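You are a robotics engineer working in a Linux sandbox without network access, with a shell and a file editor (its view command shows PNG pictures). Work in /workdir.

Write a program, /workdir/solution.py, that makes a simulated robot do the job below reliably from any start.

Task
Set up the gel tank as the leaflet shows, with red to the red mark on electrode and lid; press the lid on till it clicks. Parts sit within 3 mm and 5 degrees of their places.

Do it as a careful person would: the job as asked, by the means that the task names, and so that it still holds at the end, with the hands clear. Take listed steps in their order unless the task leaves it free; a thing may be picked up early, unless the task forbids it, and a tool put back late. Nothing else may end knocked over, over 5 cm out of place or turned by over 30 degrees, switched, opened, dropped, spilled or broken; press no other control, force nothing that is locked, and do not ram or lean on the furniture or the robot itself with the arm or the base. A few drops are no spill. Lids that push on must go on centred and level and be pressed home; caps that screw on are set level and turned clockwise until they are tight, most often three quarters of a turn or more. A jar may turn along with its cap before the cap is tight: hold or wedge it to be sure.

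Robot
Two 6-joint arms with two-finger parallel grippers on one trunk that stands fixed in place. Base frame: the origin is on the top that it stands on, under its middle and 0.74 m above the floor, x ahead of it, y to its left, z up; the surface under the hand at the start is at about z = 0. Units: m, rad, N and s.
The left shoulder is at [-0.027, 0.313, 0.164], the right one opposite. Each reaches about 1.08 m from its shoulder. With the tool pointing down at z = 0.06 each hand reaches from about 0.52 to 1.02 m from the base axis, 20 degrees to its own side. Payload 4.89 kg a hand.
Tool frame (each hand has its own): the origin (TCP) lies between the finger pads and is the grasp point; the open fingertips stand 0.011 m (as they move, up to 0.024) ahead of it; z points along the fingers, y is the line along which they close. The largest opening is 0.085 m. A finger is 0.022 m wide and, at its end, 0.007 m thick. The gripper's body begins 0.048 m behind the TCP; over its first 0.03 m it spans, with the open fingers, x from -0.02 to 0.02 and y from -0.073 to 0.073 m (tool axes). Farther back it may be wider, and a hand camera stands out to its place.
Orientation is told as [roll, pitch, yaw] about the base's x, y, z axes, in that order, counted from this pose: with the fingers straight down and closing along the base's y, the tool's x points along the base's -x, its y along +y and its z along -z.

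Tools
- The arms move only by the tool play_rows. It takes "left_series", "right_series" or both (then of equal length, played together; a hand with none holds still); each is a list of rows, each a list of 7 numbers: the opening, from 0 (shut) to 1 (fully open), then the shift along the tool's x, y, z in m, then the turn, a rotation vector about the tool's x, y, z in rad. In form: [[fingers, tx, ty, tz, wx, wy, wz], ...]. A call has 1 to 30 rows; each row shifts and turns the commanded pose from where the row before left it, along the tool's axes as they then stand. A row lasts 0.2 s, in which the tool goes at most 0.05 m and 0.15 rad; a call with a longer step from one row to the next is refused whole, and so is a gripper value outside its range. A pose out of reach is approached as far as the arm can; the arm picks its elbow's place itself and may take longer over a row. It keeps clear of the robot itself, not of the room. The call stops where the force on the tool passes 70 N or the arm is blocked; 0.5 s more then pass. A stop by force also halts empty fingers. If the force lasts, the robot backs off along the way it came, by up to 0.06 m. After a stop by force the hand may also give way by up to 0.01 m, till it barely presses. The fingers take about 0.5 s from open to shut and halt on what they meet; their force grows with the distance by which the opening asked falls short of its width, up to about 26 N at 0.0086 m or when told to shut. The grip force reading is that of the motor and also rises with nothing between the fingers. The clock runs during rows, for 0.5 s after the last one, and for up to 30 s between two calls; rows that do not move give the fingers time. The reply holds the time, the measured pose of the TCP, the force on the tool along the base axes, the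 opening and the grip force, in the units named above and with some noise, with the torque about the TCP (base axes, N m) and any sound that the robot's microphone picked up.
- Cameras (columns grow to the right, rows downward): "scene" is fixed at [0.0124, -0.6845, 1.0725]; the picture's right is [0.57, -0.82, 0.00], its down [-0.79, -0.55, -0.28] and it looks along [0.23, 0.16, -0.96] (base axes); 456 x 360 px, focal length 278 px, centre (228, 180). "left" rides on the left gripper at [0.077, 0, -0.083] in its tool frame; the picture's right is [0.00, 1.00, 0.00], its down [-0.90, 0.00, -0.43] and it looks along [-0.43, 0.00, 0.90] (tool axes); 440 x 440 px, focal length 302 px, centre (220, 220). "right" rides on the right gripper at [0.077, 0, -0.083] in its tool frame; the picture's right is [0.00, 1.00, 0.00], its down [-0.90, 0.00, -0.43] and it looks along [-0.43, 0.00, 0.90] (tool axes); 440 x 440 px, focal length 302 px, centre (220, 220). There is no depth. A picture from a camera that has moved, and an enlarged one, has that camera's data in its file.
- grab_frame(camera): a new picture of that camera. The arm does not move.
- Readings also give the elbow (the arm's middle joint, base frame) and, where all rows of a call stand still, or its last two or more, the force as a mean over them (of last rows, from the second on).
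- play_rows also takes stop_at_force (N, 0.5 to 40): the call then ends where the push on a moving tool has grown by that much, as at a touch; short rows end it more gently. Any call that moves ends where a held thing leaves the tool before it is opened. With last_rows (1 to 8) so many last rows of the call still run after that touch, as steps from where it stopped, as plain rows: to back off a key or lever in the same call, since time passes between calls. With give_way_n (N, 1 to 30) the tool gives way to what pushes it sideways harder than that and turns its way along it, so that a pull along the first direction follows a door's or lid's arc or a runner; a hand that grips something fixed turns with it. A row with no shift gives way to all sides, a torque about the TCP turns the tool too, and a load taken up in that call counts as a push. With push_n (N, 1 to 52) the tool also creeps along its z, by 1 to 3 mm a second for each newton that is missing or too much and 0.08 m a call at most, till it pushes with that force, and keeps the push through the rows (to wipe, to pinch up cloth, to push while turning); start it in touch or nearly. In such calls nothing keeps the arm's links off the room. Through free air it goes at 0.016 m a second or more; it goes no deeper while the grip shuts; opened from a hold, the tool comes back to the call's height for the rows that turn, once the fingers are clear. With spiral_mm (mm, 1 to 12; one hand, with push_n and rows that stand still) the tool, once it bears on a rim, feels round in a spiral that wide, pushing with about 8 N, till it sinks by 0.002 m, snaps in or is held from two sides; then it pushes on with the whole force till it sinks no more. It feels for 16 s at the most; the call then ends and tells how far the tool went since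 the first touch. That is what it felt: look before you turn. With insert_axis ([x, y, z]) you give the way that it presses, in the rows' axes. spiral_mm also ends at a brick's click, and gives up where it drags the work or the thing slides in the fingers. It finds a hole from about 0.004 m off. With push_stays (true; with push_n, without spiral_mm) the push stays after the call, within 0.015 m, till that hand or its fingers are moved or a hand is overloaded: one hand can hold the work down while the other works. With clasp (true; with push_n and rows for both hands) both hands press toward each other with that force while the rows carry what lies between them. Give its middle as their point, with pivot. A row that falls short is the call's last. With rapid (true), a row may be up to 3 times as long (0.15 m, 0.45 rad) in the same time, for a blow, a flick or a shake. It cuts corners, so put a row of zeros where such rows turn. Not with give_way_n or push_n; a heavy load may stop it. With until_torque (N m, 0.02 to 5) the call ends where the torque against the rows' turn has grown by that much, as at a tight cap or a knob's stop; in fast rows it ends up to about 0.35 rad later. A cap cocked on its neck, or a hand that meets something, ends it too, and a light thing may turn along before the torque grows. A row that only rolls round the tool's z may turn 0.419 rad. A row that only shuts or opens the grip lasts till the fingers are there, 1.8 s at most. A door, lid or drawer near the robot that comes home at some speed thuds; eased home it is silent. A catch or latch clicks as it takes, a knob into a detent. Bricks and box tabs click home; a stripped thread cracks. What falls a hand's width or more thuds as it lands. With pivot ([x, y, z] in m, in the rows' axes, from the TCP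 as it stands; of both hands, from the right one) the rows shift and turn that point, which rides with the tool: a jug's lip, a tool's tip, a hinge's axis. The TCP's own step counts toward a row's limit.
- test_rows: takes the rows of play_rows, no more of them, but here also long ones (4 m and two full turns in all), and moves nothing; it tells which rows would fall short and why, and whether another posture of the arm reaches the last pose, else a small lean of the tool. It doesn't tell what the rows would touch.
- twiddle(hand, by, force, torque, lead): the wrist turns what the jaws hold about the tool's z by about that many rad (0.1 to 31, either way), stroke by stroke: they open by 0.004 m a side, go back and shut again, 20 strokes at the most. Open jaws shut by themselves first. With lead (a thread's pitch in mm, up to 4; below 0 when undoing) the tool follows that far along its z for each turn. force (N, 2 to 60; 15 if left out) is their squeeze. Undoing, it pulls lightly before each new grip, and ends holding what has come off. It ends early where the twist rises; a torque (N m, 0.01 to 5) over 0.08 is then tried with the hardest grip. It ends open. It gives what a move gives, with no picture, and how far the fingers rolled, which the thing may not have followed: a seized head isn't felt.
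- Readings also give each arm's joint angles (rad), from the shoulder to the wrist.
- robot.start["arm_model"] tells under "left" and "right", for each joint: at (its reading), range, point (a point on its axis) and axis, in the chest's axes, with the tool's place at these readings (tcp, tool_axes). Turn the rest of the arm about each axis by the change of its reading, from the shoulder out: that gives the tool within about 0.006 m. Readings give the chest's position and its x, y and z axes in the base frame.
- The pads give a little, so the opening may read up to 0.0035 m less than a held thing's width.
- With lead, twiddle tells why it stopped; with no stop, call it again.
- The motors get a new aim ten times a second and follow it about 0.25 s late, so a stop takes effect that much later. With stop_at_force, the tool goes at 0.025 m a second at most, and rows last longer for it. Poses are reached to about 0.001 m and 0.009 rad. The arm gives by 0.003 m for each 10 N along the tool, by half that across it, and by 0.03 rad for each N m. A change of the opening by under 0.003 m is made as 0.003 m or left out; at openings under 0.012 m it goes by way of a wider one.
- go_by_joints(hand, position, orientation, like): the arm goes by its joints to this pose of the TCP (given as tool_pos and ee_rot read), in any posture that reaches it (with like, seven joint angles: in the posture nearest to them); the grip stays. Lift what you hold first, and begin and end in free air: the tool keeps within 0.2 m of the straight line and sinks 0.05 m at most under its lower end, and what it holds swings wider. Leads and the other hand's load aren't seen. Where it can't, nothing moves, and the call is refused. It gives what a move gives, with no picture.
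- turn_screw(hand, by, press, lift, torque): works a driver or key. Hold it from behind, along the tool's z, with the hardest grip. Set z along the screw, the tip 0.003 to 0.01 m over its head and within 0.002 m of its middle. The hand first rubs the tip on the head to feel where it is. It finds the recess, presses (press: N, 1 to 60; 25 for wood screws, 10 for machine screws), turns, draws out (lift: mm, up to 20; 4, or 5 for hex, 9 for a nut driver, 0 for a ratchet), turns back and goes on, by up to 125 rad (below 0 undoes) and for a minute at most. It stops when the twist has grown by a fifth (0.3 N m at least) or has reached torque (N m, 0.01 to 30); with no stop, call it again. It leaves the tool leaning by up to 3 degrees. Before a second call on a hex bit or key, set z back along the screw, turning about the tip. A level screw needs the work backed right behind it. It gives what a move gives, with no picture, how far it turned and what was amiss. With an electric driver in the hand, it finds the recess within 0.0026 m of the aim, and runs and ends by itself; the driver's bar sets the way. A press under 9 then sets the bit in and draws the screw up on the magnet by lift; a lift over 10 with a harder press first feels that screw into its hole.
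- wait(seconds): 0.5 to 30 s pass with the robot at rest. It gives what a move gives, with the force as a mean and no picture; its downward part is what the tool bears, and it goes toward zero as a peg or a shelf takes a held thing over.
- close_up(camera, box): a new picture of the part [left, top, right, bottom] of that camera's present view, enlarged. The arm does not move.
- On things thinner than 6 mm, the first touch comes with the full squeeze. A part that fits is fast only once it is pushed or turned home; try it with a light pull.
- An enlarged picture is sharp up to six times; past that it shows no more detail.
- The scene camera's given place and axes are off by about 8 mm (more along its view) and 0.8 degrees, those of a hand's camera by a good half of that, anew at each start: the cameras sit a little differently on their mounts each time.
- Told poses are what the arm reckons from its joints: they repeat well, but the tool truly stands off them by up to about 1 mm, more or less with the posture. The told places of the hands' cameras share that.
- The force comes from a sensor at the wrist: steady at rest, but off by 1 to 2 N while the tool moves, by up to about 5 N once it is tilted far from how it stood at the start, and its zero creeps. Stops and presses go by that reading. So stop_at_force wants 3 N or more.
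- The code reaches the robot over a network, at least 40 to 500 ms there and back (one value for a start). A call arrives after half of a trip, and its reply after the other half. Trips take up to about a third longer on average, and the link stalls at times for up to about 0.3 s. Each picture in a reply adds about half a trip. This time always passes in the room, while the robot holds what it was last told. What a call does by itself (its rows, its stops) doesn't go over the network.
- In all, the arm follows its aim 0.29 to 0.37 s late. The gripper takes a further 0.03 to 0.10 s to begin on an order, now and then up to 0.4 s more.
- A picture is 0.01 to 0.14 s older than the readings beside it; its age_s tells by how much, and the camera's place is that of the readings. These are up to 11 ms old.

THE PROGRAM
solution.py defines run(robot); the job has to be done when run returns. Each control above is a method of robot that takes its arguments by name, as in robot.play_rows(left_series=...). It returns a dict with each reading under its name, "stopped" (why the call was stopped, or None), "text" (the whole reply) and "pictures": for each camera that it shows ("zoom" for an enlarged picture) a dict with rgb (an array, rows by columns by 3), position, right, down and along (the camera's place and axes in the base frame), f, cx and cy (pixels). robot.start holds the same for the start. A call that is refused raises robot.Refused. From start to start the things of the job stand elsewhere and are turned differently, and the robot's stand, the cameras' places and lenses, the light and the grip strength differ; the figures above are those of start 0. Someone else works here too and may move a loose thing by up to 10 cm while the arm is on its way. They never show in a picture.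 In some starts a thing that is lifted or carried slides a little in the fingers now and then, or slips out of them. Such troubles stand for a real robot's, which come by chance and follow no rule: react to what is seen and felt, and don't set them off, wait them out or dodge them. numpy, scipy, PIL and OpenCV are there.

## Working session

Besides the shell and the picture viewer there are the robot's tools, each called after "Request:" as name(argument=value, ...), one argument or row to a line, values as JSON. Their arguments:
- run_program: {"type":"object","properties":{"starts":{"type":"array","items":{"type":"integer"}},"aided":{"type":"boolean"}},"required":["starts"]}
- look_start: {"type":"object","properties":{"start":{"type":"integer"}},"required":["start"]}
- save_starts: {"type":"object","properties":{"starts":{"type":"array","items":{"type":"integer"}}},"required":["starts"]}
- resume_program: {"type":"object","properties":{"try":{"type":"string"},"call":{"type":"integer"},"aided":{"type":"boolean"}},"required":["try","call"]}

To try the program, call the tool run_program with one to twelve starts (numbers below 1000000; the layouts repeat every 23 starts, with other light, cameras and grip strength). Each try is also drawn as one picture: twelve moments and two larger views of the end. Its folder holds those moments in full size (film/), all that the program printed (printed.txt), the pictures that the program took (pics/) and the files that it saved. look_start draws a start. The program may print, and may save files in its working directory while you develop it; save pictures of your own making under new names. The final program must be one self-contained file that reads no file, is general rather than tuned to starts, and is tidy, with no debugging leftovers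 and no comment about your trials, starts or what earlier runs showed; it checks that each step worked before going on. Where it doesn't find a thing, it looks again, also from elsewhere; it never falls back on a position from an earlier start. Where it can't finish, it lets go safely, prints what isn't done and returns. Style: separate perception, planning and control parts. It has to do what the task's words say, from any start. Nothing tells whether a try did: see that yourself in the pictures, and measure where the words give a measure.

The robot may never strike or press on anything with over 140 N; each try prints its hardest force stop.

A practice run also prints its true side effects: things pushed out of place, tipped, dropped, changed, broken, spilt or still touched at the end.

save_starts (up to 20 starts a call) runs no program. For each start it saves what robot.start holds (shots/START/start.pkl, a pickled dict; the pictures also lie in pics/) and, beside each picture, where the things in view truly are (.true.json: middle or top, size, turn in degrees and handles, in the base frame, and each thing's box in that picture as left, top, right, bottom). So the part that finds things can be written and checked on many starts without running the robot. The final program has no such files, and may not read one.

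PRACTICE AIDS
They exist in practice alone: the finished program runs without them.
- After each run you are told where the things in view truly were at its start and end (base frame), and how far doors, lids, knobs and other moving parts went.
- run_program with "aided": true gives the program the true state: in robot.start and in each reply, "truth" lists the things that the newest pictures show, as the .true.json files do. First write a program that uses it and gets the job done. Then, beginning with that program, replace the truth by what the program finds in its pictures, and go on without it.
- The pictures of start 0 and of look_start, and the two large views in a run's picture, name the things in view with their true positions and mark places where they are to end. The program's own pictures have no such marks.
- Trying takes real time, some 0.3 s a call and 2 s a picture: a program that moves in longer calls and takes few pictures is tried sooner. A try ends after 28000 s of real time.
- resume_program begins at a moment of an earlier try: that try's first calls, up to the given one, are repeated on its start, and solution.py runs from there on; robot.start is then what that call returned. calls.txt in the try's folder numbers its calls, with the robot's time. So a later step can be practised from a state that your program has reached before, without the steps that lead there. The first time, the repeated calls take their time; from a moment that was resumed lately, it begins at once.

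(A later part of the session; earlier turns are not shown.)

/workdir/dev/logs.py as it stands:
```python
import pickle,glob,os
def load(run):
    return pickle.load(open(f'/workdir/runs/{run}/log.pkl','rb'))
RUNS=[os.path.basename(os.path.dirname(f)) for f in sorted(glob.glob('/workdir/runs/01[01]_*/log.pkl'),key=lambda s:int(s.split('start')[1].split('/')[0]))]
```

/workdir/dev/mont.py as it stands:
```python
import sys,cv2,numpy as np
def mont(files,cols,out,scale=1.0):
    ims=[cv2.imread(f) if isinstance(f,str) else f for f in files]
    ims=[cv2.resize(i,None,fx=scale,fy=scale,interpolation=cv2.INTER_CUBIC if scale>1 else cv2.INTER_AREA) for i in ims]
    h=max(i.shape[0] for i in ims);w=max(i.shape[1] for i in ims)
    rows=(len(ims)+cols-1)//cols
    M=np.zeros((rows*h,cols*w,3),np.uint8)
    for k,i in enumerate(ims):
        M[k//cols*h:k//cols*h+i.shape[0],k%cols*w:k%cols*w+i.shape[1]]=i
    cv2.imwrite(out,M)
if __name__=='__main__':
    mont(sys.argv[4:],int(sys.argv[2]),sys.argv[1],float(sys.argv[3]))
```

```bash
cd /workdir; cat src/45_planner.py src/50_hand.py
```

```text
# ---------------------------------------------------------------------------
# Planning: grasps, paths and viewpoints
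# ---------------------------------------------------------------------------

MAST = placed(np.vstack([beads((-0.01, 0, 0.05), (-0.16, 0, 0.80), 0.06, 13),
                         beads((0, -0.02, 0.08), (0, 0.02, 0.08), 0.09, 2),
                         beads((-0.16, 0, 0.85), (-0.08, 0, 1.0), 0.12, 3)]), np.eye(4))
FULL_OPENING = 0.085
UNSEEN_HEIGHT = 0.29    # nothing on the bench is taller
TRAVEL_HEIGHT = 0.09    # the hand and its load keep over this where they can
ROOMY = 0.035           # more clearance than this earns nothing
TIGHT = 0.005           # less clearance than this rules a pose out
FINGER_ROOM = 0.0018    # what the fingers keep from the things beside a part
STANDOFF = 0.05         # the hand comes to a part, and leaves it, along its fingers from this far
LIFT = 0.05
BEST_MERIT = 0.073


@cache
def load_beads(shape):
    """Spheres that fill a part, in its own frame."""
    middle, half = shape.bounds
    radius = np.clip(half.min(), 0.008, 0.014)
    inner = np.maximum(half - 0.8 * radius, 0)
    grid = np.array(list(itertools.product(*(np.linspace(-h, h, int(np.ceil(h / 0.013)) + 1) for h in inner))))
    filled = gap_to_boxes((middle + grid[:, None], 0.0), np.eye(4), shape.solids) < 0.8 * radius
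    return np.c_[middle + grid, np.full(len(grid), radius)][filled]


def backed_off(tool, distance=STANDOFF):
    return tool @ frame((0.0, 0.0, -distance))


def fingers_free(tools, pinch, pose, boxes, inset=0.0):
    """Which tool frames keep the fingers, open and shut on the part, off the boxes."""
    spheres = np.vstack([finger_beads(pinch.opening), finger_beads(pinch.width, inset)])
    return gap_to_boxes(placed(spheres, tools), pose, boxes) > FINGER_ROOM


@dataclass
class Grasps:
    """All ways of closing the fingers on one piece of a part."""
    frames: np.ndarray      # the tool in the part's frame
    families: np.ndarray    # alike but for their depth
    firmness: np.ndarray    # 0 to 1, by the area that the pads bear on
    levers: np.ndarray      # from the middle of that area to the part's middle


@cache
def grasps_on(shape, pinch):
    middle, half = pinch.piece
    closing, found = np.eye(3)[pinch.axis], []
    pad = np.array(list(itertools.product(np.arange(-10, 11, 2), [0], -np.arange(0.5, 37, 1)))) * MM
    for angle, side in itertools.product(np.radians(np.arange(0, 360, 7.5)), np.arange(-40, 41, 5) * MM):
        along = rot(pinch.axis, angle) @ np.roll(closing, 1)
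        axes = np.c_[np.cross(closing, along), closing, along]
        extent = np.abs(along) @ half
        tips = side * axes[:, 0] + np.arange(-extent, extent + 0.01, 1.5 * MM)[:, None] * along
        points = tips[:, None] + pad @ axes.T
        bearing = (np.abs(points) < half).all(axis=2)
        areas = 2.0 * bearing.sum(axis=1)
        for i in np.flatnonzero((areas >= 20) & ~bearing[:, pad[:, 2] < -0.026].any(axis=1)):
            found.append((frame(middle + tips[i] - finger_reach(pinch.width) * along, axes), angle * 1e3 + side,
                          np.sqrt(min(areas[i] / 420, 1)) - 1e-5 * areas[i],
                          shape.bounds[0] - middle - points[i, bearing[i]].mean(axis=0)))
    columns = [np.array(column) for column in zip(*found)]
    free = fingers_free(columns[0], pinch, np.eye(4), shape.solids, 2.5 * MM)
    return Grasps(*(column[free] for column in columns))


@dataclass
class Move:
    """One way to take a part and set it down."""
    pinch: Pinch
    grasp: np.ndarray       # the tool in the part's frame
    goal: np.ndarray        # the part's frame when it has been set down
    merit: float
    drop: float = 0.0       # how far over that the fingers may have to let go


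def looking_at(target, distance, axes, camera):
    """The tool frame with these axes whose camera has the target in its picture's middle."""
    camera = frame(axes=axes) @ camera
    return frame(target - distance * camera[:3, 2] - camera[:3, 3], axes)


class Planner:
    """Plans for the working hand among the things whose places are known."""

    def __init__(self, hand, idle, places):
        self.hand, self.idle, self.arm, self.places = hand, idle, hand.arm, places
        self.barred = []        # tool frames that turned out not to work
        self.random = np.random.default_rng(0)

    def idle_body(self):
        return join(*self.idle.arm.body(self.idle.posture, self.idle.gap).values())

    def clearance(self, q, gap, load=None, close=False):
        """Free space round the arm in each posture; -1 where the joints can't take it.

        The load is given as spheres in the base frame. With close, the fingers and
        the load are not held off the bench and the job's small things.
        """
        q = np.atleast_2d(q)
        result = np.full(len(q), -1.0)
        valid = self.arm.slack(q) > 0.04
        if not valid.any():
            return result
        body = self.arm.body(q[valid], gap)
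        end = body["hand"]
        if load is not None:
            end = join(end, (np.broadcast_to(load[0], (len(q),) + load[0].shape[1:])[valid], load[1]))
        outer = join(end, body["wrist"], body["fore"])
        moving = join(outer, body["upper"])
        bulky = outer[1] > (0.025 if close else 0.0)
        gaps = [gap_between(join(end, body["wrist"]), body["foot"]), gap_between(end, body["upper"]),
                gap_between((end[0][:, 4:], end[1][4:]), body["fore"]), gap_between(moving, MAST),
                gap_between(moving, self.idle_body()) - 0.015, gap_to_bench((outer[0][:, bulky], outer[1][bulky]))]
        if "leaflet" in self.places:
            gaps.append(gap_to_leaflet(moving, self.places["leaflet"]))
        else:
            gaps.append(gap_to_bench(outer) - UNSEEN_HEIGHT + ROOMY)
        if not close:
            gaps += [gap_to_boxes(end, pose, [SHAPES[thing].bounds])
                     for thing, pose in self.places.items() if thing != "leaflet"]
        result[valid] = np.min(gaps, axis=0)
        return result

    def room(self, tools, gap, load=None, close=False):
        return self.clearance(self.arm.postures(tools), gap, load, close)

    def path(self, goal, load=None):
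        """Tool frames that lead to the goal clear of everything, or None.

        The load is given as spheres in the tool's frame.
        """
        arm, gap, start = self.arm, self.hand.opening, self.hand.posture
        end = arm.postures(goal)[0]
        if not np.isfinite(end).all():
            return None
        riding = hand_beads(gap) if load is None else np.vstack([hand_beads(gap), load])

        def room(q):
            return self.clearance(q, gap, None if load is None else placed(load, arm.tools(q)))

        def sweep(stops):
            return np.vstack([np.linspace(a, b, int(np.abs(b - a).max() / 0.035) + 2)[1:]
                              for a, b in zip(stops[:-1], stops[1:])])

        def cost(stops):
            q = sweep(stops)
            tools = arm.tools(q)
            spots = np.vstack([self.hand.aim[:3, 3], tools[:, :3, 3]])
            strides = np.linalg.norm(np.diff(spots, axis=0), axis=1)
            due = np.minimum(ends[0] + 0.2 * np.linalg.norm(spots[1:] - spots[0], axis=1),
                             ends[1] + 0.2 * np.linalg.norm(spots[1:] - spots[-1], axis=1))
            free = room(q)
            if (free < np.minimum(due - 0.003, TIGHT)).any():
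                return np.inf
            short = max(np.max(np.minimum(due, ROOMY) - free) - 0.003, 0)
            low = np.maximum(TRAVEL_HEIGHT - gap_to_bench(placed(riding, tools)), 0) @ strides
            return 60 * short + 80 * low + 0.004 * len(q) + strides.sum()

        def lifted(q, height):
            """The posture with the hand raised, and nearer to the shoulder if need be."""
            tool = raised(arm.tools(q)[0], height)
            inward = unit((arm.shoulder - tool[:3, 3]) * (1, 1, 0))
            options = arm.postures([frame(inward * d) @ tool for d in np.arange(0, 0.3, 0.02)])
            return options[np.argmax(arm.slack(options) > 0.05)]

        def routes():
            yield [start, end]
            for height in (0.04, 0.1, 0.2, 0.32):
                for a, b in ((height, 0), (0, height), (height, height)):
                    yield [start, lifted(start, a), lifted(end, b), end]
            for _ in range(250):
                a, b = (lifted(q, self.random.choice((0, 0.03, 0.08, 0.15, 0.25))) for q in (start, end))
                via = a + (b - a) * self.random.uniform(0.1, 0.9)
                yield [start, a, via + self.random.normal(0, (0.3, 0.3, 0.4, 0.3, 0.1, 0.4)), b, end]

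        ends = room(np.array([start, end]))
        if ends[1] < -0.004:
            return None
        best, least = None, np.inf
        for count, stops in enumerate(routes()):
            value = cost(stops) if np.isfinite(stops).all() else np.inf
            if value < least:
                best, least = stops, value
            if least < (0.25 if count < 12 else 1.5 + count / 40):
                break
        if best is None:
            return None
        tools, kept = arm.tools(sweep(best)), [self.hand.aim]
        for tool, following in zip(tools[:-1], tools[1:]):
            distance, angle = apart(kept[-1], following)
            if distance > 0.045 or angle > 0.14:
                kept.append(tool)
        return kept[1:] + [goal]

    def headroom(self, thing, goal):
        """How far over a goal the part has to be to pass over all that stands near it."""
        hull = carry(goal, SHAPES[thing].hull)
        tops = [carry(pose, SHAPES[other].hull)[:, 2].max() for other, pose in self.places.items()
                if other not in (thing, "leaflet")
                and gap_to_boxes((hull[None], 0.0), pose, [SHAPES[other].bounds])[0] < 0.03]
        return max(max(tops, default=0.0) + 0.02 - hull[:, 2].min(), 0.035)

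    def fitting(self, thing, pinch, tools):
        """Which tool frames come from above and leave room for the fingers."""
        free = tools[:, 2, 2] < -0.5
        tips = np.vstack([finger_beads(gap) for gap in (pinch.opening, pinch.width)])
        free[free] = gap_to_bench(placed(tips, tools[free])) > 0.9 * MM
        for other, pose in self.places.items():
            if other not in (thing, "leaflet") and free.any():
                spots = (tools[free][None, :, :3, 3], 0.0)
                boxes = [box for box in SHAPES[other].solids if gap_to_boxes(spots, pose, [box])[0] < 0.1]
                if boxes:
                    free[free] = fingers_free(tools[free], pinch, pose, boxes)
        return free

    def room_at(self, thing, pinch, grasps, pose, height):
        """The arm's least clearance while it takes or leaves a part at a pose, for each grasp."""
        tools = pose @ grasps
        rooms = [self.room(tools, pinch.opening, close=True), self.room(backed_off(tools), pinch.opening, close=True)]
        for rise in (0.5 * height, height):
            load = placed(load_beads(SHAPES[thing]), raised(pose, rise))
            rooms.append(self.room(raised(tools, rise), pinch.width, load, close=True) + 0.003)
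        for barred in self.barred:
            like = ((np.linalg.norm(tools[:, :3, 3] - barred[:3, 3], axis=1) < 0.012)
                    & (np.einsum("nij,ij->n", tools[:, :3, :3], barred[:3, :3]) > 2.95))
            rooms.append(np.where(like, -1.0, 1.0))
        return np.min(rooms, axis=0)

    def best_move(self, thing, pose, goals, memo=None):
        """The best way to bring a part from a pose to one of the goals in one go, or None."""
        shape, best, memo = SHAPES[thing], None, {} if memo is None else memo

        def fits(pinch, place):
            key = pinch, place.tobytes()
            if key not in memo:
                memo[key] = self.fitting(thing, pinch, place @ grasps_on(shape, pinch).frames)
            return memo[key]

        for pinch, goal in itertools.product(shape.pinches, goals):
            if best and best.merit > BEST_MERIT - pinch.penalty:
                continue
            options = grasps_on(shape, pinch)
            merits = 0.02 * options.firmness - pinch.penalty
            for place in (pose, goal):
                tilt = np.arccos(np.clip(-options.frames[:, :3, 2] @ place[2, :3], -1, 1))
                merits = merits - 0.012 * tilt - 0.12 * np.linalg.norm(options.levers @ place[:2, :3].T, axis=1)
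            order = np.argsort(-merits)
            order = order[(fits(pinch, pose) & fits(pinch, goal))[order]]
            order = order[np.sort(np.unique(options.families[order], return_index=True)[1])][:90]
            if not len(order):
                continue
            grasps = np.concatenate([options.frames[order], options.frames[order] @ HALF_TURN])
            merits, room = np.tile(merits[order], 2), self.room_at(thing, pinch, grasps, pose, LIFT)
            able = room > TIGHT
            if able.any():
                there = self.room_at(thing, pinch, grasps[able], goal, self.headroom(thing, goal))
                room[able] = np.minimum(room[able], there)
            first, second = self.arm.postures(pose @ grasps), self.arm.postures(goal @ grasps)
            merits += (np.minimum(room, ROOMY)
                       + 0.06 * np.minimum(np.minimum(self.arm.slack(first), self.arm.slack(second)), 0.3)
                       - 0.0006 * np.abs(first - second).max(axis=1)
                       - 0.0003 * np.abs(first - self.hand.posture).max(axis=1))
            i = np.argmax(np.where(room > TIGHT, merits, -np.inf))
            if room[i] > TIGHT and (best is None or merits[i] > best.merit):
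                best = Move(pinch, grasps[i], goal, merits[i])
        return best

    def move_to_seat(self, thing, pose, memo=None):
        """The best move into the part's seat; it lets go a little over it if it must."""
        seats = SHAPES[thing].alike(seat_of(thing, self.places["tank"]))
        for drop in (0.0, 0.004, 0.008):
            move = self.best_move(thing, pose, [raised(seat, drop) for seat in seats], memo)
            if move:
                return Move(move.pinch, move.grasp, raised(move.goal, -drop), move.merit - 2 * drop, drop)
        return None

    def stopovers(self, thing, near, bare):
        """Poses in which a part can be put down on the bare bench, the nearer ones first."""
        shape, found = SHAPES[thing], []
        rim = np.array([(x, y, 0) for x in np.linspace(-1, 1, 9) for y in np.linspace(-1, 1, 5)])
        for _ in range(1500):
            attitude = turned(2, self.random.uniform(-np.pi, np.pi)) @ shape.rests[self.random.integers(len(shape.rests))]
            hull = carry(attitude, shape.hull)
            spot = near[:2] + self.random.normal(0, self.random.choice((0.03, 0.12, 0.25)), 2)
            pose = frame((*spot - hull[:, :2].mean(axis=0), self.places["tank"][2, 3] - hull[:, 2].min())) @ attitude
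            heading = turned(2, np.arctan2(-attitude[0, 1], attitude[1, 1]))
            half = np.ptp(carry(inverse(heading), hull), axis=0) / 2 + 0.025
            footprint = (*spot, 0.0) + carry(heading, rim * half)
            if 0.27 < np.linalg.norm(spot - self.arm.shoulder[:2]) < 0.8 and bare(footprint).all() and all(
                    gap_to_boxes((footprint[None], 0.0), place, [SHAPES[other].bounds])[0] > 0.005
                    for other, place in self.places.items() if other != thing):
                found.append(pose)
        found = found[:60]
        return sorted(found, key=lambda pose: np.linalg.norm(pose[:2, 3] - near[:2]))

    def move_to_stopover(self, thing, pose, bare):
        """The best move to a place on the bench from which the seat is better reached."""
        best, least, memo = None, -np.inf, {}
        for stop in self.stopovers(thing, pose[:3, 3], bare):
            first = self.best_move(thing, pose, SHAPES[thing].alike(stop), memo)
            if first and first.merit > least:
                second = self.move_to_seat(thing, first.goal, memo)
                merit = min(first.merit, second.merit) if second else first.merit - 1
                if merit > least:
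                    best, least = first, merit
            if least > 0.045:
                break
        return best

    def can_leave(self, thing, pinch, grasp, goal):
        """Whether a part, as it is now held, can be let go at the goal."""
        return (self.fitting(thing, pinch, raised(goal @ grasp, 0.002)[None])[0]
                and self.room_at(thing, pinch, grasp[None], goal, self.headroom(thing, goal))[0] > 0)

    def sight(self, tools, points):
        """Which points the hand's camera sees from each tool frame, with the fingers open."""
        tools = np.reshape(tools, (-1, 4, 4))
        cameras = tools @ self.hand.camera
        rays = points[None] - cameras[:, None, :3, 3]
        local = rays @ cameras[:, :3, :3]
        u, v = (local[..., i] / np.maximum(local[..., 2], 1e-3) for i in (0, 1))
        seen = (np.maximum(np.abs(u), np.abs(v)) < 0.92 * self.hand.field) & (
            (v < 0.1) | (np.abs(u) < np.minimum(0.28, 0.55 - 0.7 * v)))
        body = self.arm.body(self.arm.postures(tools), FULL_OPENING)
        length, rays = np.linalg.norm(rays, axis=-1), unit(rays)
        for centres, radii in (body["foot"], body["upper"], self.idle_body(), MAST):
            towards = centres - cameras[:, None, :3, 3]
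            along = rays @ towards.transpose(0, 2, 1)
            near = (towards ** 2).sum(-1)[:, None] - along ** 2 < radii ** 2
            seen &= ~(near & (along > 0) & (along < length[..., None])).any(axis=2)
        if "leaflet" in self.places:
            for t in np.linspace(0.3, 0.95, 8):
                spots = cameras[:, None, :3, 3] + rays * (length * t)[..., None]
                gaps = gap_to_leaflet((spots.reshape(-1, 1, 3), 0.0), self.places["leaflet"])
                seen &= gaps.reshape(seen.shape) > 0.003
        return seen

    def viewpoints(self, points, distance, axes, taken=(), load=None):
        """Tool frames that show the points, best if turned like the axes and away from views taken."""
        target, heading = points.mean(axis=0), yaw_of(axes @ DOWN)
        like = looking_at(target, distance, axes, self.hand.camera)
        tools = np.array([like] + [
            looking_at(target, distance * far, rot(2, heading + yaw) @ rot(1, pitch) @ rot(0, roll) @ DOWN,
                       self.hand.camera)
            for yaw, pitch, roll, far in itertools.product(
                np.radians(np.arange(0, 360, 30)), (0.45, 0.2, 0.0, -0.2), (0.0, 0.3, -0.3), (1.0, 1.35))])
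        room = self.room(tools, self.hand.opening, None if load is None else placed(load, tools))
        able = (room > 2 * TIGHT) & (gap_to_bench(placed(hand_beads(FULL_OPENING), tools)) > TRAVEL_HEIGHT)
        tools, room = tools[able], room[able]
        if not len(tools):
            return []
        cost = (np.array([0.1 * angle + 0.5 * far for far, angle in (apart(like, tool) for tool in tools)])
                + 1.5 * (1 - self.sight(tools, points).mean(axis=1))
                + 8 * (ROOMY - np.minimum(room, ROOMY))
                + 0.5 * (0.25 - np.minimum(self.arm.slack(self.arm.postures(tools)), 0.25)))
        rays = unit((tools @ self.hand.camera)[:, :3, 3] - target)
        for spot in taken:
            cost += 1.2 * np.maximum(0.6 - np.linalg.norm(rays - unit(spot - target), axis=1), 0)
        return list(tools[np.argsort(cost)[:6]])

    def overview(self, tools, cells):
        """How well, from 0 to 1, each tool frame's camera shows the cells from above."""
        cameras = (np.reshape(tools, (-1, 4, 4)) @ self.hand.camera)[:, :3, 3]
        steep = unit(cameras[:, None] - cells[None])[..., 2]
        return self.sight(tools, cells) * np.clip((steep - 0.72) / 0.12, 0, 1)

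    def lookouts(self, cells, weights, taken, load=None):
        """High tool frames, those that show most of the weighted cells from above first."""
        arm = self.arm
        tools = np.array([
            frame(arm.shoulder * (1, 1, 0) + rot(2, heading) @ (reach, arm.side * OFFSET, 0.43),
                  rot(2, heading + spin) @ rot(1, pitch) @ DOWN)
            for heading, reach, spin, pitch in itertools.product(
                np.radians(np.arange(-125, 126, 25)), (0.30, 0.45, 0.60), (0.0, 1.4, -1.4, 2.8, -2.8), (0.45, 0.2))])
        tools = tools[self.room(tools, FULL_OPENING, None if load is None else placed(load, tools)) > ROOMY]
        if not len(tools):
            return []
        cameras = (tools @ self.hand.camera)[:, :3, 3]
        gain = self.overview(tools, cells) @ weights
        gain /= 1 + 0.06 * np.abs(arm.postures(tools) - self.hand.posture).max(axis=1)
        for spot in taken:
            gain *= np.clip(np.linalg.norm(cameras - spot, axis=1) / 0.12, 0.1, 1)
        return list(tools[np.argsort(-gain)[:6]])


# ---------------------------------------------------------------------------
# Control
# ---------------------------------------------------------------------------

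class Hand:
    """Drives one arm, and keeps track of the pose that it was last told."""

    def __init__(self, robot, name):
        self.robot, self.name, self.readings = robot, name, robot.start
        self.arm = Arm(name, robot.start)
        self.aim, self.opening, self.sounds = self.pose, self.gap, ""
        shot = robot.start["pictures"][name]
        self.camera = inverse(self.pose) @ camera_frame(shot)
        self.lens = shot["f"], np.array([shot["cx"], shot["cy"]])
        self.field = shot["cx"] / shot["f"]

    def read(self, key):
        return np.array(self.readings[f"{self.name}_{key}"])

    @property
    def pose(self):
        return frame(self.read("tool_pos"), Rotation.from_euler("xyz", self.read("ee_rot")).as_matrix() @ DOWN)

    @property
    def posture(self):
        return np.delete(self.read("joint angles"), 2)

    @property
    def gap(self):
        return float(self.read("finger_gap"))

    @property
    def force(self):
        return self.read("ft_force")

    def take_in(self, reply):
        """Keeps a reply's readings; returns why its call ended early, or None."""
        self.readings = reply
        self.sounds += str(reply.get("heard") or "")
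        return reply["stopped"] or ("out of reach" if "out of reach" in reply["text"] else None)

    def play(self, tools, **options):
        """Goes through the tool frames, one a row; returns why it stopped short, or None."""
        for first in range(0, len(tools), 30):
            batch = [self.aim] + list(tools[first:first + 30])
            steps = [inverse(a) @ b for a, b in zip(batch[:-1], batch[1:])]
            rows = [[min(self.opening / FULL_OPENING, 1.0), *step[:3, 3].tolist(),
                     *turn_vector(step[:3, :3]).tolist()] for step in steps]
            stopped = self.take_in(self.robot.play_rows(**{self.name + "_series": rows}, **options))
            self.follow_up(batch, stopped)
            if stopped:
                return stopped
        return None

    def follow_up(self, batch, stopped):
        """Works out where the aim now lies, from the rows and the measured pose."""
        pose, aim = self.pose, batch[-1]
        if stopped:
            line = [m for a, b in zip(batch[:-1], batch[1:]) for m in [a] + between(a, b, 0.0003, 0.004)]
            aim = min(line, key=lambda m: np.dot(apart(m, pose), (1.0, 0.1)))
        distance, angle = apart(aim, pose)
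        pressing = np.linalg.norm(self.force) > 6.0
        self.aim = pose if not pressing and (distance > 0.003 or angle > 0.025) else aim

    def line(self, goal, step=0.02, **options):
        return self.play(between(self.aim, goal, step, 0.1), **options)

    def follow(self, tools):
        frames = [self.aim]
        for tool in tools:
            frames += between(frames[-1], tool, 0.048, 0.145)
        return self.play(frames[1:] + frames[-1:])

    def true_up(self):
        """Takes out what the hand, in free air, stands off its aim."""
        goal, self.aim = self.aim, self.pose
        distance, angle = apart(goal, self.aim)
        return self.line(goal) if distance > 0.0003 or angle > 0.004 else None

    def set_opening(self, opening):
        self.opening = opening
        return self.play([self.aim] * 2)

    def wait(self, seconds=0.5):
        return self.take_in(self.robot.wait(seconds=seconds))

    def shoot(self, points=None):
        """A picture from the hand's camera; with points, an enlarged one of where they lie."""
        focal, centre = self.lens
        if points is not None:
            local = carry(inverse(self.pose @ self.camera), points)
            pixels = (centre + focal * local[:, :2] / np.maximum(local[:, 2:], 0.02)).clip(0, 2 * centre)
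            half = max(np.ptp(pixels, axis=0).max() / 2 + 25, 75)
            if half < 0.85 * centre.min():
                middle = ((pixels.min(axis=0) + pixels.max(axis=0)) / 2).clip(half, 2 * centre - half)
                box = np.r_[middle - half, middle + half].round().astype(int).tolist()
                return self.robot.close_up(camera=self.name, box=box)["pictures"]["zoom"]
        return self.robot.grab_frame(camera=self.name)["pictures"][self.name]
```

```bash
cd /workdir; cat src/60_job.py; cat dev/wrap.py
```

```text
class Setback(Exception):
    """A step did not go as planned; it can be tried again."""


class Stuck(Exception):
    """The job cannot go on."""


@dataclass
class Hold:
    """A part between the fingers."""
    thing: str
    pinch: Pinch
    part: np.ndarray        # the part in the tool's frame
    origin: np.ndarray      # where it was taken from

    @property
    def load(self):
        spheres = load_beads(SHAPES[self.thing])
        return np.c_[carry(self.part, spheres[:, :3]), spheres[:, 3]]


def disc(middle, radius):
    """Points on and round a spot on the bench."""
    return (middle[0], middle[1], 0.02) + np.array([(0, 0, 0)] + [(x, y, 0) for x, y in circle(0, radius)])


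class Job:
    """Looks over the bench and puts the parts into the tank with the nearer hand."""

    ATTEMPTS = 7
    TOUCH = 10.0            # N, for setting a part down
    PRESS = 55.0            # N, the most that the lid is pressed with
    NUDGES = ((0, 0), (0, 0), (1.3, 0), (-1.3, 0), (0, 1.3), (0, -1.3))   # mm, from try to try

    def __init__(self, robot):
        camera = camera_frame(robot.start["pictures"]["scene"])
        self.focus = camera[:3, 3] - camera[:3, 2] * camera[2, 3] / camera[2, 2]
        names = ("left", "right") if self.focus[1] > 0 else ("right", "left")
        self.hand, self.idle = (Hand(robot, name) for name in names)
        self.scene, self.hold, self.clicked = Scene(), None, False
        self.places = self.scene.places
        self.planner = Planner(self.hand, self.idle, self.places)

    # -- moving and looking --

    @property
    def load(self):
        return self.hold and self.hold.load

    def guard(self, stopped):
        """Passes on why a call stopped, unless the held part has been lost."""
        if self.hold and self.hand.gap < 0.0012:
            thing, spot = self.hold.thing, self.hand.pose[:3, 3]
            far = np.linalg.norm((spot - self.hold.origin[:3, 3])[:2]) > 0.05
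            self.places[thing] = flat_frame(*spot[:2]) if far else self.hold.origin
            self.hold = None
            raise Setback(f"the {thing} slipped out of the fingers")
        return stopped

    def travel(self, goal):
        """Brings the hand to a tool frame through free air; False if it can't."""
        for _ in range(2):
            path = self.planner.path(goal, self.load)
            if path is None:
                return False
            if not self.guard(self.hand.follow(path)):
                return True
            self.guard(self.hand.wait())
        return False

    def picture(self, points=None):
        hand = self.hand
        links = hand.arm.body(hand.posture, hand.gap)
        centres, radii = join(links["foot"], links["upper"], self.planner.idle_body())
        return Picture(hand.shoot(points), self.scene.eye, hand.pose, hand.gap, (centres[0], radii))

    def look(self, points, distance, taken=(), heading=None, pitch=0.35):
        """A list with a picture of the points, from another side than those taken."""
        if not self.hold:
            self.hand.opening = FULL_OPENING
        heading = yaw_of(self.hand.pose[:3, :3] @ DOWN) if heading is None else heading
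        axes, spots = rot(2, heading) @ rot(1, pitch) @ DOWN, [picture.camera[:3, 3] for picture in taken]
        for tool in self.planner.viewpoints(points, distance, axes, spots, self.load):
            if self.travel(tool):
                return [self.picture(points)]
        return []

    def look_round(self, points, distance, count):
        pictures = []
        for _ in range(count):
            pictures += self.look(points, distance, pictures)
        return pictures

    def outline(self, thing, margin=0.0):
        """Corners of a box round a thing at its known place."""
        return carry(self.places[thing], corners(SHAPES[thing].bounds + [[0], [margin]]))

    def roam(self, middle, reach, count):
        """Pictures from high up, each from where most of the bench that is still unseen shows."""
        ticks = np.arange(-0.75, 0.76, 0.05)
        cells = middle + np.array(list(itertools.product(ticks, ticks, [0.02])))
        weights = np.exp(-(np.linalg.norm(cells - middle, axis=1) / reach) ** 4)
        cells, weights, taken = cells[weights > 0.02], weights[weights > 0.02], []
        for _ in range(count):
            if any(self.travel(tool) for tool in self.planner.lookouts(cells, weights, taken, self.load)):
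                picture = self.picture()
                weights = weights * (1 - 0.85 * self.planner.overview(self.hand.pose, cells)[0])
                taken.append(picture.camera[:3, 3])
                yield picture

    # -- getting to know the bench --

    def get_ready(self):
        """Lifts both hands over all that stands on the bench, and draws the idle arm in."""
        for hand in (self.hand, self.idle):
            hand.opening = FULL_OPENING
            hand.follow([raised(hand.aim, max(UNSEEN_HEIGHT + 0.09 - hand.aim[2, 3], 0))])
        arm, posture = self.idle.arm, self.idle.posture
        self.idle.follow(arm.tools(np.linspace(posture, arm.drawn_up(posture), 12)[1:]))

    def survey(self):
        """Finds all things of the job."""
        scene, pictures, lookouts = self.scene, [], self.roam(self.focus, 0.5, 14)

        def look_out():
            picture = next(lookouts, None)
            if picture is None:
                raise Stuck("not all things of the job were found")
            scene.eye.whites.append(bench_white(picture.rgb))
            pictures.append(picture)

        def seek(thing, radius, check):
            while not (scene.find(thing, pictures, self.focus, radius) and check(thing, pictures)):
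                self.places.pop(thing, None)
                look_out()

        for _ in range(3):
            look_out()
        seek("leaflet", 0.45, lambda *_: True)
        seek("tank", 0.65, self.calibrate)
        scene.confirm("leaflet", pictures, flat(0.004, 0.02))
        for thing in ("plate rack", "comb rack", "lid", "carrier"):
            seek(thing, 0.7, self.check_closely)

    def calibrate(self, thing, pictures):
        """Looks at the tank from all sides, near and far, to learn how the camera sits."""
        points, views = self.outline(thing, 0.01), []
        outward = self.places[thing][:3, 3] - self.hand.arm.shoulder
        for turn, pitch, distance in ((-1.9, 0.3, 0.33), (-1.7, 0.0, 0.2), (0.0, 0.2, 0.25),
                                      (1.7, 0.0, 0.2), (1.9, 0.3, 0.33)):
            views += self.look(points, distance, (), np.arctan2(outward[1], outward[0]) + turn, pitch)
        pictures += views
        return len(views) > 2 and self.scene.calibrate(views)

    def check_closely(self, thing, pictures):
        """Makes sure of a thing from near by; of a rack, also of what stands in it."""
        views = []
        for _ in range(3):
            views += self.look(self.outline(thing, 0.04), 0.3, views)
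            if views and (self.scene.fill_rack(thing, views) if thing in RACKS
                          else self.scene.find(thing, views, self.places[thing][:3, 3], 0.15)):
                return True
        pictures += views
        return False

    def search_for(self, thing):
        """Looks about a thing's last known place, and then farther off, till it is found."""
        scene, middle = self.scene, self.places[thing][:3, 3] * (1, 1, 0)

        def found(radius):
            if SHAPES[thing].probes and scene.find(thing, pictures, middle, radius):
                return self.check_closely(thing, [])
            return (thing != "tank" and scene.hunt(thing, pictures, middle, radius)
                    and scene.settle(thing, self.look_round(self.outline(thing, 0.01), 0.22, 3)))

        pictures = self.look(disc(middle, 0.12), 0.34)
        for radius, distance in ((0.12, 0.34), (0.12, 0.3), (0.2, 0.44), (0.2, 0.44)):
            pictures += self.look(disc(middle, radius), distance, pictures)
            if pictures and found(radius + 0.1):
                return
        for picture in self.roam(middle, 0.4, 6):
            pictures.append(picture)
            if found(0.5):
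                return
        raise Stuck(f"the {thing} was not found again")

    # -- handling a part --

    def plan(self, thing):
        """How to bring a part to its seat, or else to a place from which it can be."""
        pose = self.places[thing]
        move = self.planner.move_to_seat(thing, pose)
        if move:
            return move, True
        pictures = list(self.roam(pose[:3, 3] * (1, 1, 0), 0.3, 2))
        move = self.planner.move_to_stopover(thing, pose, self.scene.bare(pictures, pose[:3, 3]))
        if not move:
            raise Setback(f"the {thing} can't be reached")
        return move, False

    def take(self, thing, move):
        """Checks a part's place from close by, grips it and lifts it."""
        hand, planned = self.hand, self.places[thing]
        hand.opening = move.pinch.opening
        if not self.travel(backed_off(planned @ move.grasp)):
            self.planner.barred.append(planned @ move.grasp)
            raise Setback(f"the way to the {thing} is not free")
        if not self.scene.confirm(thing, [self.picture(self.outline(thing, 0.005))], flat(0.002, 0.03)):
            raise Setback(f"the {thing} is not where it was")
        tool = self.places[thing] @ move.grasp
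        hand.line(backed_off(tool))
        stopped = hand.line(tool, 0.005, stop_at_force=7) or hand.true_up()
        if stopped and apart(hand.pose, tool)[0] > 0.003:
            self.planner.barred.append(tool)
            self.step_back()
            raise Setback(f"the hand did not get down to the {thing}")
        hand.set_opening(move.pinch.width + 0.004)
        hand.set_opening(0.0)
        if abs(hand.gap - move.pinch.width) > 0.002:
            self.let_go(move.pinch)
            raise Setback(f"the fingers missed the {thing}")
        self.hold = Hold(thing, move.pinch, inverse(move.grasp), self.places.pop(thing))
        if self.guard(hand.line(raised(hand.aim, LIFT), 0.012)):
            self.planner.barred.append(tool)
            raise Setback(f"the {thing} did not come free")

    def step_back(self):
        """Draws the hand back along its fingers."""
        goal = backed_off(self.hand.aim)
        for _ in range(2):
            if not self.hand.line(goal, 0.012):
                break

    def let_go(self, pinch):
        hand = self.hand
        hand.line(hand.pose)
        hand.set_opening(pinch.opening)
        self.hold = None
        self.step_back()

    def hover(self, goal):
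        """Carries the held part to over a goal, and measures how it now sits in the fingers."""
        hand, hold = self.hand, self.hold
        if not self.travel(raised(goal @ inverse(hold.part), self.planner.headroom(hold.thing, goal))):
            self.planner.barred.append(goal @ inverse(hold.part))
            raise Setback(f"the {hold.thing} can't be brought over its place")
        guess = hand.pose @ hold.part
        pictures = [self.picture()]
        if SHAPES[hold.thing].bounds[1].max() < 0.04:
            pictures.append(self.picture(carry(guess, SHAPES[hold.thing].hull)))
        sighting = self.scene.in_hand(hold.thing, hold.pinch, guess, pictures)
        self.guard(hand.wait())
        if sighting.support < 0.45:
            raise Setback(f"the {hold.thing} does not sit in the fingers as it should")
        hold.part = inverse(pictures[0].tool) @ sighting.pose
        return pictures[0]

    def lower(self, goal):
        """Lowers the held part onto a goal till it touches; gives how far over it that is."""
        hand, hold = self.hand, self.hold
        tool = goal @ inverse(hold.part)
        self.guard(hand.line(raised(tool, hand.aim[2, 3] - tool[2, 3])) or hand.true_up())
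        self.guard(hand.line(raised(tool, -0.010), 0.004, stop_at_force=self.TOUCH))
        return hand.pose[2, 3] - tool[2, 3]

    def over_tank(self, seat):
        """Hovers over a seat, given in the tank's frame, and measures the tank; gives the seat."""
        for _ in range(3):
            picture = self.hover(self.places["tank"] @ seat)
            others = {**self.scene.besides("tank"), self.hold.thing: picture.tool @ self.hold.part}
            if self.scene.accept("tank", fit("tank", self.places["tank"], [picture], flat(0.003, 0.015), others)):
                return self.places["tank"] @ seat
            self.search_for("tank")
        raise Setback("the tank does not show under the hand")

    def insert(self, move):
        """Sets the held part into its seat; lifts it and tries again where it catches."""
        hand, hold = self.hand, self.hold
        seat = inverse(self.places["tank"]) @ move.goal
        for x, y in self.NUDGES:
            goal = self.over_tank(seat)
            above, hand.sounds = hand.aim, ""
            height = self.lower(frame(self.places["tank"][:3, :3] @ (x, y, 0) * MM) @ goal)
            if "snap" in hand.sounds or -0.008 < height < (0.008 if hold.thing == "lid" else 0.005) + move.drop:
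                if hold.thing == "lid":
                    self.press()
                self.places[hold.thing] = goal
                self.let_go(hold.pinch)
                return
            self.guard(hand.line(raised(hand.aim, above[2, 3] - hand.aim[2, 3]), 0.012))
        raise Setback(f"the {hold.thing} does not go into its seat")

    def press(self):
        """Presses down on the lid, a little harder each time, till it clicks."""
        hand = self.hand
        for _ in range(30):
            if "snap" in hand.sounds or hand.force[2] > self.PRESS or hand.line(raised(hand.aim, -0.0015)):
                break
        self.clicked = "snap" in hand.sounds

    def set_down(self, goal):
        """Puts the held part down outside the tank."""
        hold = self.hold
        self.hover(goal)
        if self.lower(goal) < -0.008:
            self.guard(self.hand.line(raised(self.hand.aim, LIFT), 0.012))
            raise Setback(f"nothing bears the {hold.thing} there")
        self.places[hold.thing] = goal
        self.let_go(hold.pinch)

    def put_back(self):
        """Brings a part that is still held back to where it came from."""
        hold = self.hold
        if hold:
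            try:
                self.travel(raised(hold.origin @ inverse(hold.part), LIFT))
                self.guard(self.hand.line(raised(self.hand.aim, -self.hand.aim[2, 3]), 0.004, stop_at_force=self.TOUCH))
            except Setback:
                return
            self.places[hold.thing] = self.hand.pose @ hold.part
            self.let_go(hold.pinch)

    def install(self, thing):
        """Brings one part into its seat, and sees that it sits there."""
        scene = self.scene
        for _ in range(self.ATTEMPTS):
            try:
                move, direct = self.plan(thing)
                self.take(thing, move)
                if direct:
                    self.insert(move)
                else:
                    self.set_down(move.goal)
                if thing == "lid" and direct:
                    scene.seated.append(thing)
                    return
                picture = self.picture(self.outline(thing, 0.01))
                if not scene.confirm(thing, [picture], (0.0008, 0.0008, 0.003, 0.02, 0.02, 0.02)):
                    raise Setback(f"the {thing} is not where it was put")
            except Setback as setback:
                print(f"Looking again: {setback}.")
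                self.put_back()
                self.search_for(thing)
            if scene.sits(thing):
                scene.seated.append(thing)
                return
        raise Stuck(f"the {thing} could not be put in")

    def inspect(self):
        """Looks the tank over from two sides; parts that do not sit right count as loose again."""
        scene = self.scene
        pictures = self.look_round(self.outline("tank"), 0.26, 2)
        if not scene.confirm("tank", pictures, flat(0.003, 0.015)):
            self.search_for("tank")
            pictures = self.look_round(self.outline("tank"), 0.26, 2)
        for thing in list(scene.seated):
            if not (scene.confirm(thing, pictures, loose(0.0015, 0.02)) and scene.sits(thing)):
                scene.seated.remove(thing)

    def do(self):
        self.get_ready()
        self.survey()
        for _ in range(3):
            for thing in list(SEATS)[:-1]:
                if thing not in self.scene.seated:
                    self.install(thing)
            self.inspect()
            if len(self.scene.seated) == len(SEATS) - 1:
                self.install("lid")
                return

    def withdraw(self):
        self.put_back()
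        self.look(self.outline("tank"), 0.3)


def run(robot):
    job = Job(robot)
    try:
        job.do()
    except (Stuck, Setback, robot.Refused) as reason:
        print(f"Stopped: {reason}.")
    job.withdraw()
    print("Seated:", job.scene.seated, job.clicked)


# ======================= development wrapper (not part of the final program) =======================
import pickle, sys, time, traceback
np.set_printoptions(precision=1, suppress=True, linewidth=200)
_N = {'gel tank': 'tank', 'gel carrier': 'carrier', 'black electrode plate': 'black electrode',
      'red electrode plate': 'red electrode', 'purple well comb': 'purple comb', 'yellow well comb': 'yellow comb',
      'green well comb': 'green comb', 'safety lid': 'lid', 'gel tank leaflet': 'leaflet', 'casting gate': 'gate'}
_D = dict(log=[], truth=[], job=None, out=None, depth=0, t0=time.process_time(), dropped=set(), calls=0)


def _say(*a):
    j = _D['job']
    _D['out'].write('%6.1f ' % (j.hand.readings['clock'] if j else 0) + ' ' * _D['depth'] + ' '.join(str(x) for x in a) + '\n')
    _D['out'].flush()


def _err(thing, pose):
    mid = carry(pose, SHAPES[thing].bounds[0])
    c = [t for t in _D['truth'] if _N.get(t['name'], '?') in thing and 'rack' not in thing]
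    if not c: return ''
    t = min(c, key=lambda t: np.linalg.norm(t['centre'] - mid))
    return 'err %s yaw %.1f/%s tilt %.1f/%s' % ((mid - t['centre']) * 1e3, np.degrees(yaw_of(pose)), t['yaw'],
                                               np.degrees(np.arccos(np.clip(pose[2, 2], -1, 1))), t['tilt'])


class _Spy:
    def __init__(self, robot): self._r = robot

    def __getattr__(self, k):
        v = getattr(self._r, k)
        if not callable(v) or k == 'Refused': return v

        def call(**kw):
            o = v(**kw); _D['calls'] += 1
            if k in ('grab_frame', 'close_up'): _D['truth'] = o.get('truth', [])
            if o.get('stopped') or o.get('heard') or 'out of reach' in o.get('text', ''):
                h = _D['job'].hand.name
                _say('  #%d' % _D['calls'], k, 'STOP' if o.get('stopped') else '', str(o.get('stopped'))[:110] if o.get('stopped') else o['text'][:150] if not o.get('heard') else '',
                     o.get('heard') or '', 'F', np.array(o[h + '_ft_force']), 'gap', o[h + '_finger_gap'])
            return o
        return call


def _trace(cls, name, show=lambda a, r: ''):
    f = getattr(cls, name)

    def g(self, *a, **k):
        _say('>', name, *[x for x in a if isinstance(x, str)], '#%d' % _D['calls']); _D['depth'] += 1
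        try:
            r = f(self, *a, **k)
            s = show(a, r)
            if s: _say('=', s)
            return r
        except (Setback, Stuck) as e:
            if not hasattr(e, 'told'): _say('!!', type(e).__name__, e); e.told = 1
            raise
        finally:
            _D['depth'] -= 1
    setattr(cls, name, g)


def _move(a, r):
    m, direct = r; j = _D['job']; sh = SHAPES[a[0]]
    return 'direct %s pinch %d merit %.3f drop %s tilt %.0f/%.0f tip %s' % (
        direct, sh.pinches.index(m.pinch), m.merit, m.drop, np.degrees(np.arccos(-(j.places[a[0]] @ m.grasp)[2, 2].clip(-1, 1))),
        np.degrees(np.arccos(-(m.goal @ m.grasp)[2, 2].clip(-1, 1))), carry(m.grasp, (0, 0, finger_reach(m.pinch.width))) * 1e3)


for _n in ('survey', 'install', 'take', 'insert', 'set_down', 'put_back', 'search_for', 'inspect', 'press', 'withdraw'):
    if hasattr(Job, _n): _trace(Job, _n)
_trace(Job, 'plan', _move)
_trace(Job, 'lower', lambda a, r: 'height %.1f' % (r * 1e3))
_trace(Job, 'check_closely', lambda a, r: str(r))
_trace(Job, 'calibrate', lambda a, r: '%s mount %s %s %s' % (r, _D['job'].scene.eye.mount[:3, 3] * 1e3, turn_vector(_D['job'].scene.eye.mount[:3, :3]) * 1e3, _err('tank', _D['job'].places['tank'])))
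_trace(Scene, 'hunt', lambda a, r: str(r))
_accept, _in_hand, _picture, _travel, _sits, _fill = Scene.accept, Scene.in_hand, Job.picture, Job.travel, Scene.sits, Scene.fill_rack


def _a(self, thing, s):
    old = self.places.get(thing); r = _accept(self, thing, s)
    _say('accept' if r else 'REJECT', thing, '%.2f/%d' % (s.support, s.count),
         'moved %.1fmm %.1fdeg' % tuple(np.array(apart(old, s.pose)) * (1e3, 57.3)) if old is not None else 'at %s' % (s.pose[:3, 3] * 1e3), _err(thing, s.pose))
    return r


def _i(self, thing, pinch, guess, pictures):
    s = _in_hand(self, thing, pinch, guess, pictures); d = inverse(guess) @ s.pose; m = SHAPES[thing].bounds[0]
    _say('in hand', thing, '%.2f/%d' % (s.support, s.count), 'shift', (carry(d, m) - m) * 1e3, np.degrees(turn_vector(d[:3, :3])), _err(thing, s.pose))
    return s


def _p(self, points=None):
    p = _picture(self, points); f = sys._getframe(1); tags = []
    while f and len(tags) < 6:
        if f.f_code.co_name not in ('g', '<genexpr>', 'look_round', 'do', 'run'): tags.append(f.f_code.co_name)
        f = f.f_back
    _D['log'].append(dict(tag='<'.join(tags[:3]), jpg=cv2.imencode('.png', p.rgb)[1], focal=p.focal, centre=p.centre, told=p.told, tool=p.tool, gap=p.gap, body=p.body,
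                          truth=_D['truth'], places=dict(self.places), seated=list(self.scene.seated), clock=self.hand.readings['clock'], call=_D['calls'],
                          hold=self.hold and (self.hold.thing, self.hold.part), mount=p.eye.mount, whites=list(p.eye.whites), slack=p.eye.slack))
    _say('pic', len(_D['log']) - 1, tags[0])
    return p


def _t(self, goal):
    if self.hold and self.hold.thing in FORCED and self.hold.thing not in _D['dropped']:
        _D['dropped'].add(self.hold.thing); path = self.planner.path(goal, self.load)
        rs = np.random.default_rng(int(abs(self.focus[0]) * 1e6) + len(_D['dropped']))
        k = int(len(path) * rs.uniform(0, 1) ** 1.5)
        _say('FORCED DROP', self.hold.thing, k, 'of', len(path), path[k][:3, 3] * 1e3)
        frames = [self.hand.aim]
        for tool in path[:k + 1]: frames += between(frames[-1], tool, 0.048, 0.145)
        if len(frames) > 3: self.hand.play(frames[1:-2])
        self.hand.opening = self.hold.pinch.width + 0.015; self.hand.play(frames[-2:] + frames[-1:] * 2)
        self.hand.set_opening(0.0); self.guard(None)
    r = _travel(self, goal)
    if not r: _say('NO TRAVEL to', goal[:3, 3] * 1e3, 'from', self.hand.pose[:3, 3] * 1e3)
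    return r


def _s(self, thing):
    r = _sits(self, thing); m = SHAPES[thing].bounds[0]; seat = seat_of(thing, self.places['tank'])
    _say('sits' if r else 'NOT SEATED', thing, (carry(inverse(seat) @ self.places[thing], m) - m) * 1e3)
    return r


def _f(self, rack, pictures):
    old = self.places[rack]; r = _fill(self, rack, pictures)
    _say('fill', rack, r, (self.places[rack] - old)[:3, 3] * 1e3, [(k[:5], round(fit(k, self.places[k], pictures, flat(.001, .01), self.besides(k)).support, 2), _err(k, self.places[k])[:22]) for k in RACKS[rack][2] if r])
    return r


Scene.accept, Scene.in_hand, Job.picture, Job.travel, Scene.sits, Scene.fill_rack = _a, _i, _p, _t, _s, _f
_init = Job.__init__


def _new(self, robot):
    _init(self, robot); _D['job'] = self


Job.__init__ = _new
_run = run


def run(robot):
    _D['out'] = open('trace.txt', 'w')
    FORCED[:] = CHOOSE(np.random.default_rng(int(abs(robot.start['pictures']['scene']['position'][0]) * 1e6)))
    try:
        _run(_Spy(robot))
        T = _D['truth']; tank = [t for t in T if t['name'] == 'gel tank']
        if tank:
            base = flat_frame(*tank[0]['centre'][:2], np.radians(tank[0]['yaw']))
            _say('END', [(_N.get(t['name']), (carry(inverse(base), t['centre']) * 1e3).round().tolist(), (t['yaw'] - tank[0]['yaw'] + 90) % 180 - 90, t['tilt']) for t in T if 'leaflet' not in t['name']])
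    except Exception:
        _say(traceback.format_exc()); print(traceback.format_exc()[-600:])
    finally:
        _say('cpu %.0f calls %d pics %d' % (time.process_time() - _D['t0'], _D['calls'], len(_D['log'])))
        pickle.dump(_D['log'], open('log.pkl', 'wb'))


FORCED = []
```

```bash
cd /workdir; cat dev/env.py dev/show.py dev/t7.py dev/sub.py
```

```text
import sys,time,pickle,glob;sys.path.insert(0,'/workdir/dev')
from logs import *
from mont import mont
for f in sorted(glob.glob('/workdir/src/*.py')):
    if int(f.split('/')[-1][:2])<=UPTO: exec(compile(open(f).read(),f,'exec'))
np.set_printoptions(precision=2,suppress=True,linewidth=220)
NAMES={'gel tank':'tank','gel carrier':'carrier','black electrode plate':'black electrode','red electrode plate':'red electrode','purple well comb':'purple comb','yellow well comb':'yellow comb','green well comb':'green comb','safety lid':'lid','gel tank leaflet':'leaflet'}
ST0=pickle.load(open('/workdir/shots/0/start.pkl','rb'));ARMS={h:Arm(h,ST0) for h in('left','right')}
def toolof(r,h): return frame(r[h+'_tool_pos'],Rotation.from_euler('xyz',r[h+'_ee_rot']).as_matrix()@DOWN)
def picture(e,eye):
    r=e['readings'];h=e['cam'];o='left' if h=='right' else 'right'
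    b=ARMS[h].body(np.delete(r[h+'_joint angles'],2),.085);c=ARMS[o].body(np.delete(r[o+'_joint angles'],2),.085)
    B=join(b['foot'],b['upper'],*c.values())
    return Picture(e['pic'],eye,toolof(r,h),r[h+'_finger_gap'],(B[0][0],B[1]))
def draw(p,things,outl=None,scale=1):
    im=p.rgb[...,::-1].copy();im[p.blind]=im[p.blind]//2+np.uint8([60,0,0])
    im=cv2.resize(im,None,fx=scale,fy=scale,interpolation=cv2.INTER_CUBIC)
    for t,pose in things.items():
        o=trace(p,SHAPES[t],pose,{k:v for k,v in things.items() if k!=t},.001)
        if o is None: continue
        v,m=agreement(o.steps,o.weights,1.5*o.blur)
        for q,w in zip(o.pixels,v):
            cv2.circle(im,tuple((((q+.5)*scale-.5)*16).round().astype(int)),12,(0,255,0) if w>.5 else (0,255,255) if w>.2 else (0,0,255),-1,cv2.LINE_AA,4)
    return im
def err(a,b,sym=False):
    d=inverse(b)@a;y=np.degrees(yaw_of(d))
    if sym: y=(y+90)%180-90
    return np.r_[d[:3,3]*1e3,y]
def pic(e):
    eye=Eye();eye.whites,eye.mount,eye.slack=e['whites'],e['mount'],e['slack'];T=e['told']
    shot=dict(rgb=cv2.imdecode(e['jpg'],1),f=e['focal'],cx=e['centre'][0]+.5,cy=e['centre'][1]+.5,position=T[:3,3],right=T[:3,0],down=T[:3,1],along=T[:3,2])
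    return Picture(shot,eye,e['tool'],e['gap'],e['body'])
def scene_of(e):
    s=Scene();s.eye=pic(e).eye;s.places.update(e['places']);s.seated=list(e['seated']);return s
UPTO=60;exec(open('/workdir/dev/env.py').read())
L=load(sys.argv[1]);ims=[]
for i in eval(sys.argv[2]):
    e=L[i];p=pic(e);T=dict(L[min(i+1,len(L)-1)]['places'])
    if e['hold']: T[e['hold'][0]]=e['tool']@e['hold'][1]
    im=draw(p,T if len(sys.argv)<6 else {},scale=440/p.rgb.shape[0]*float(sys.argv[4]) if len(sys.argv)>4 else 440/p.rgb.shape[0])
    cv2.putText(im,f"{i} {e['tag']}",(3,14),0,0.45,(0,0,255),1);ims.append(im)
mont(ims,int(sys.argv[3]) if len(sys.argv)>3 else 4,'/workdir/dev/m.png')
UPTO=50;exec(open('/workdir/dev/env.py').read())
import json
def truth(i):
    th={}
    for k in (i,i+23,i+46,i+69):
      for c in ('scene','left','right'):
        try: T=json.load(open(f'/workdir/shots/{k}/pics/000_{c}.true.json'))['things']
        except: continue
        seen=set()
        for t in T:
            n=t['name']
            if n in seen: n+='2'
            seen.add(n); th.setdefault(n,t)
    return th
class R: pass
def world(i):
    r=R();r.start=pickle.load(open(f'/workdir/shots/{i}/start.pkl','rb'));th=truth(i%23);places={}
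    for n,t in th.items():
        k={**NAMES,'casting gate':'first gate','casting gate2':'second gate'}.get(n)
        if k: places[k]=flat_frame(*t['centre'][:2],np.radians(t['yaw']),t['foot_top_z'][0])
    if 'leaflet' in places: places['leaflet']=places['leaflet']@frame((0,-.0965,0))
    else: places['leaflet']=flat_frame(3,0)
    places['plate rack']=places['red electrode']@frame((-.021,0,-.004))
    places['comb rack']=places['purple comb']@frame((0,0,-.006))
    main='left' if places['tank'][1,3]>0 else 'right';h=Hand(r,main);idle=Hand(r,'left' if main=='right' else 'right')
    a=idle.arm;T=idle.pose
    if np.abs(a.postures(T)[0]-idle.posture).max()<.05:
        hd=rot(2,a.side*idle.posture[0]);T[:3,3]=a.shoulder*(1,1,0)+hd@(.3,a.side*OFFSET,.48);q=a.postures(T)[0]
        idle.readings=dict(idle.readings);idle.readings[idle.name+'_joint angles']=np.insert(q,2,0)
    return h,idle,places
def put(h,T):
    h.readings=dict(h.readings);h.readings[h.name+'_joint angles']=np.insert(h.arm.postures(T)[0],2,0);h.aim=T
if __name__=='__main__':
  for i in eval(sys.argv[1]):
    h,idle,places=world(i);pl=Planner(h,idle,places);out=[];t0=time.time()
    for thing in SEATS:
        if thing not in places: out.append('?'+thing);continue
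        for k in range(3):
            pose=places[thing];m=pl.move_to_seat(thing,pose);via=''
            if not m: m=pl.move_to_stopover(thing,pose,lambda p:np.linalg.norm(p[:,:2]-pose[:2,3],axis=1)<.3);via='VIA'
            if not m: out.append(thing+':NONE');break
            pk=pose@m.grasp;h.opening=m.pinch.opening;p1=pl.path(backed_off(pk));put(h,raised(pk,LIFT));del places[thing];h.opening=m.pinch.width
            ld=load_beads(SHAPES[thing]).copy();ld[:,:3]=carry(inverse(m.grasp),ld[:,:3])
            p2=pl.path(raised(m.goal@m.grasp,pl.headroom(thing,m.goal)),ld);places[thing]=m.goal;put(h,backed_off(m.goal@m.grasp))
            tip=carry(m.grasp,(0,0,finger_reach(m.pinch.width)))*1e3;pi=SHAPES[thing].pinches.index(m.pinch)
            out.append('%s%s%s:%.0f/t%.0f/o%.0f/z%.0f%s%s'%(via,thing[:2],'' if pi==0 else '#%d'%pi,m.merit*1e3,np.degrees(np.arccos(-pk[2,2])),np.hypot(*tip[:2]),tip[2],'' if p1 else ' NOPATH1','' if p2 else ' NOPATH2'))
            if not via: break
    print(i,'%.0fs'%(time.time()-t0),' '.join(out),flush=True)
def sub(path, old, new, count=1):
    path='/workdir/src/'+path
    s=open(path).read()
    assert s.count(old)>=1, (path, old)
    assert count!=1 or s.count(old)==1, ('many', path, old)
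    open(path,'w').write(s.replace(old,new))
```

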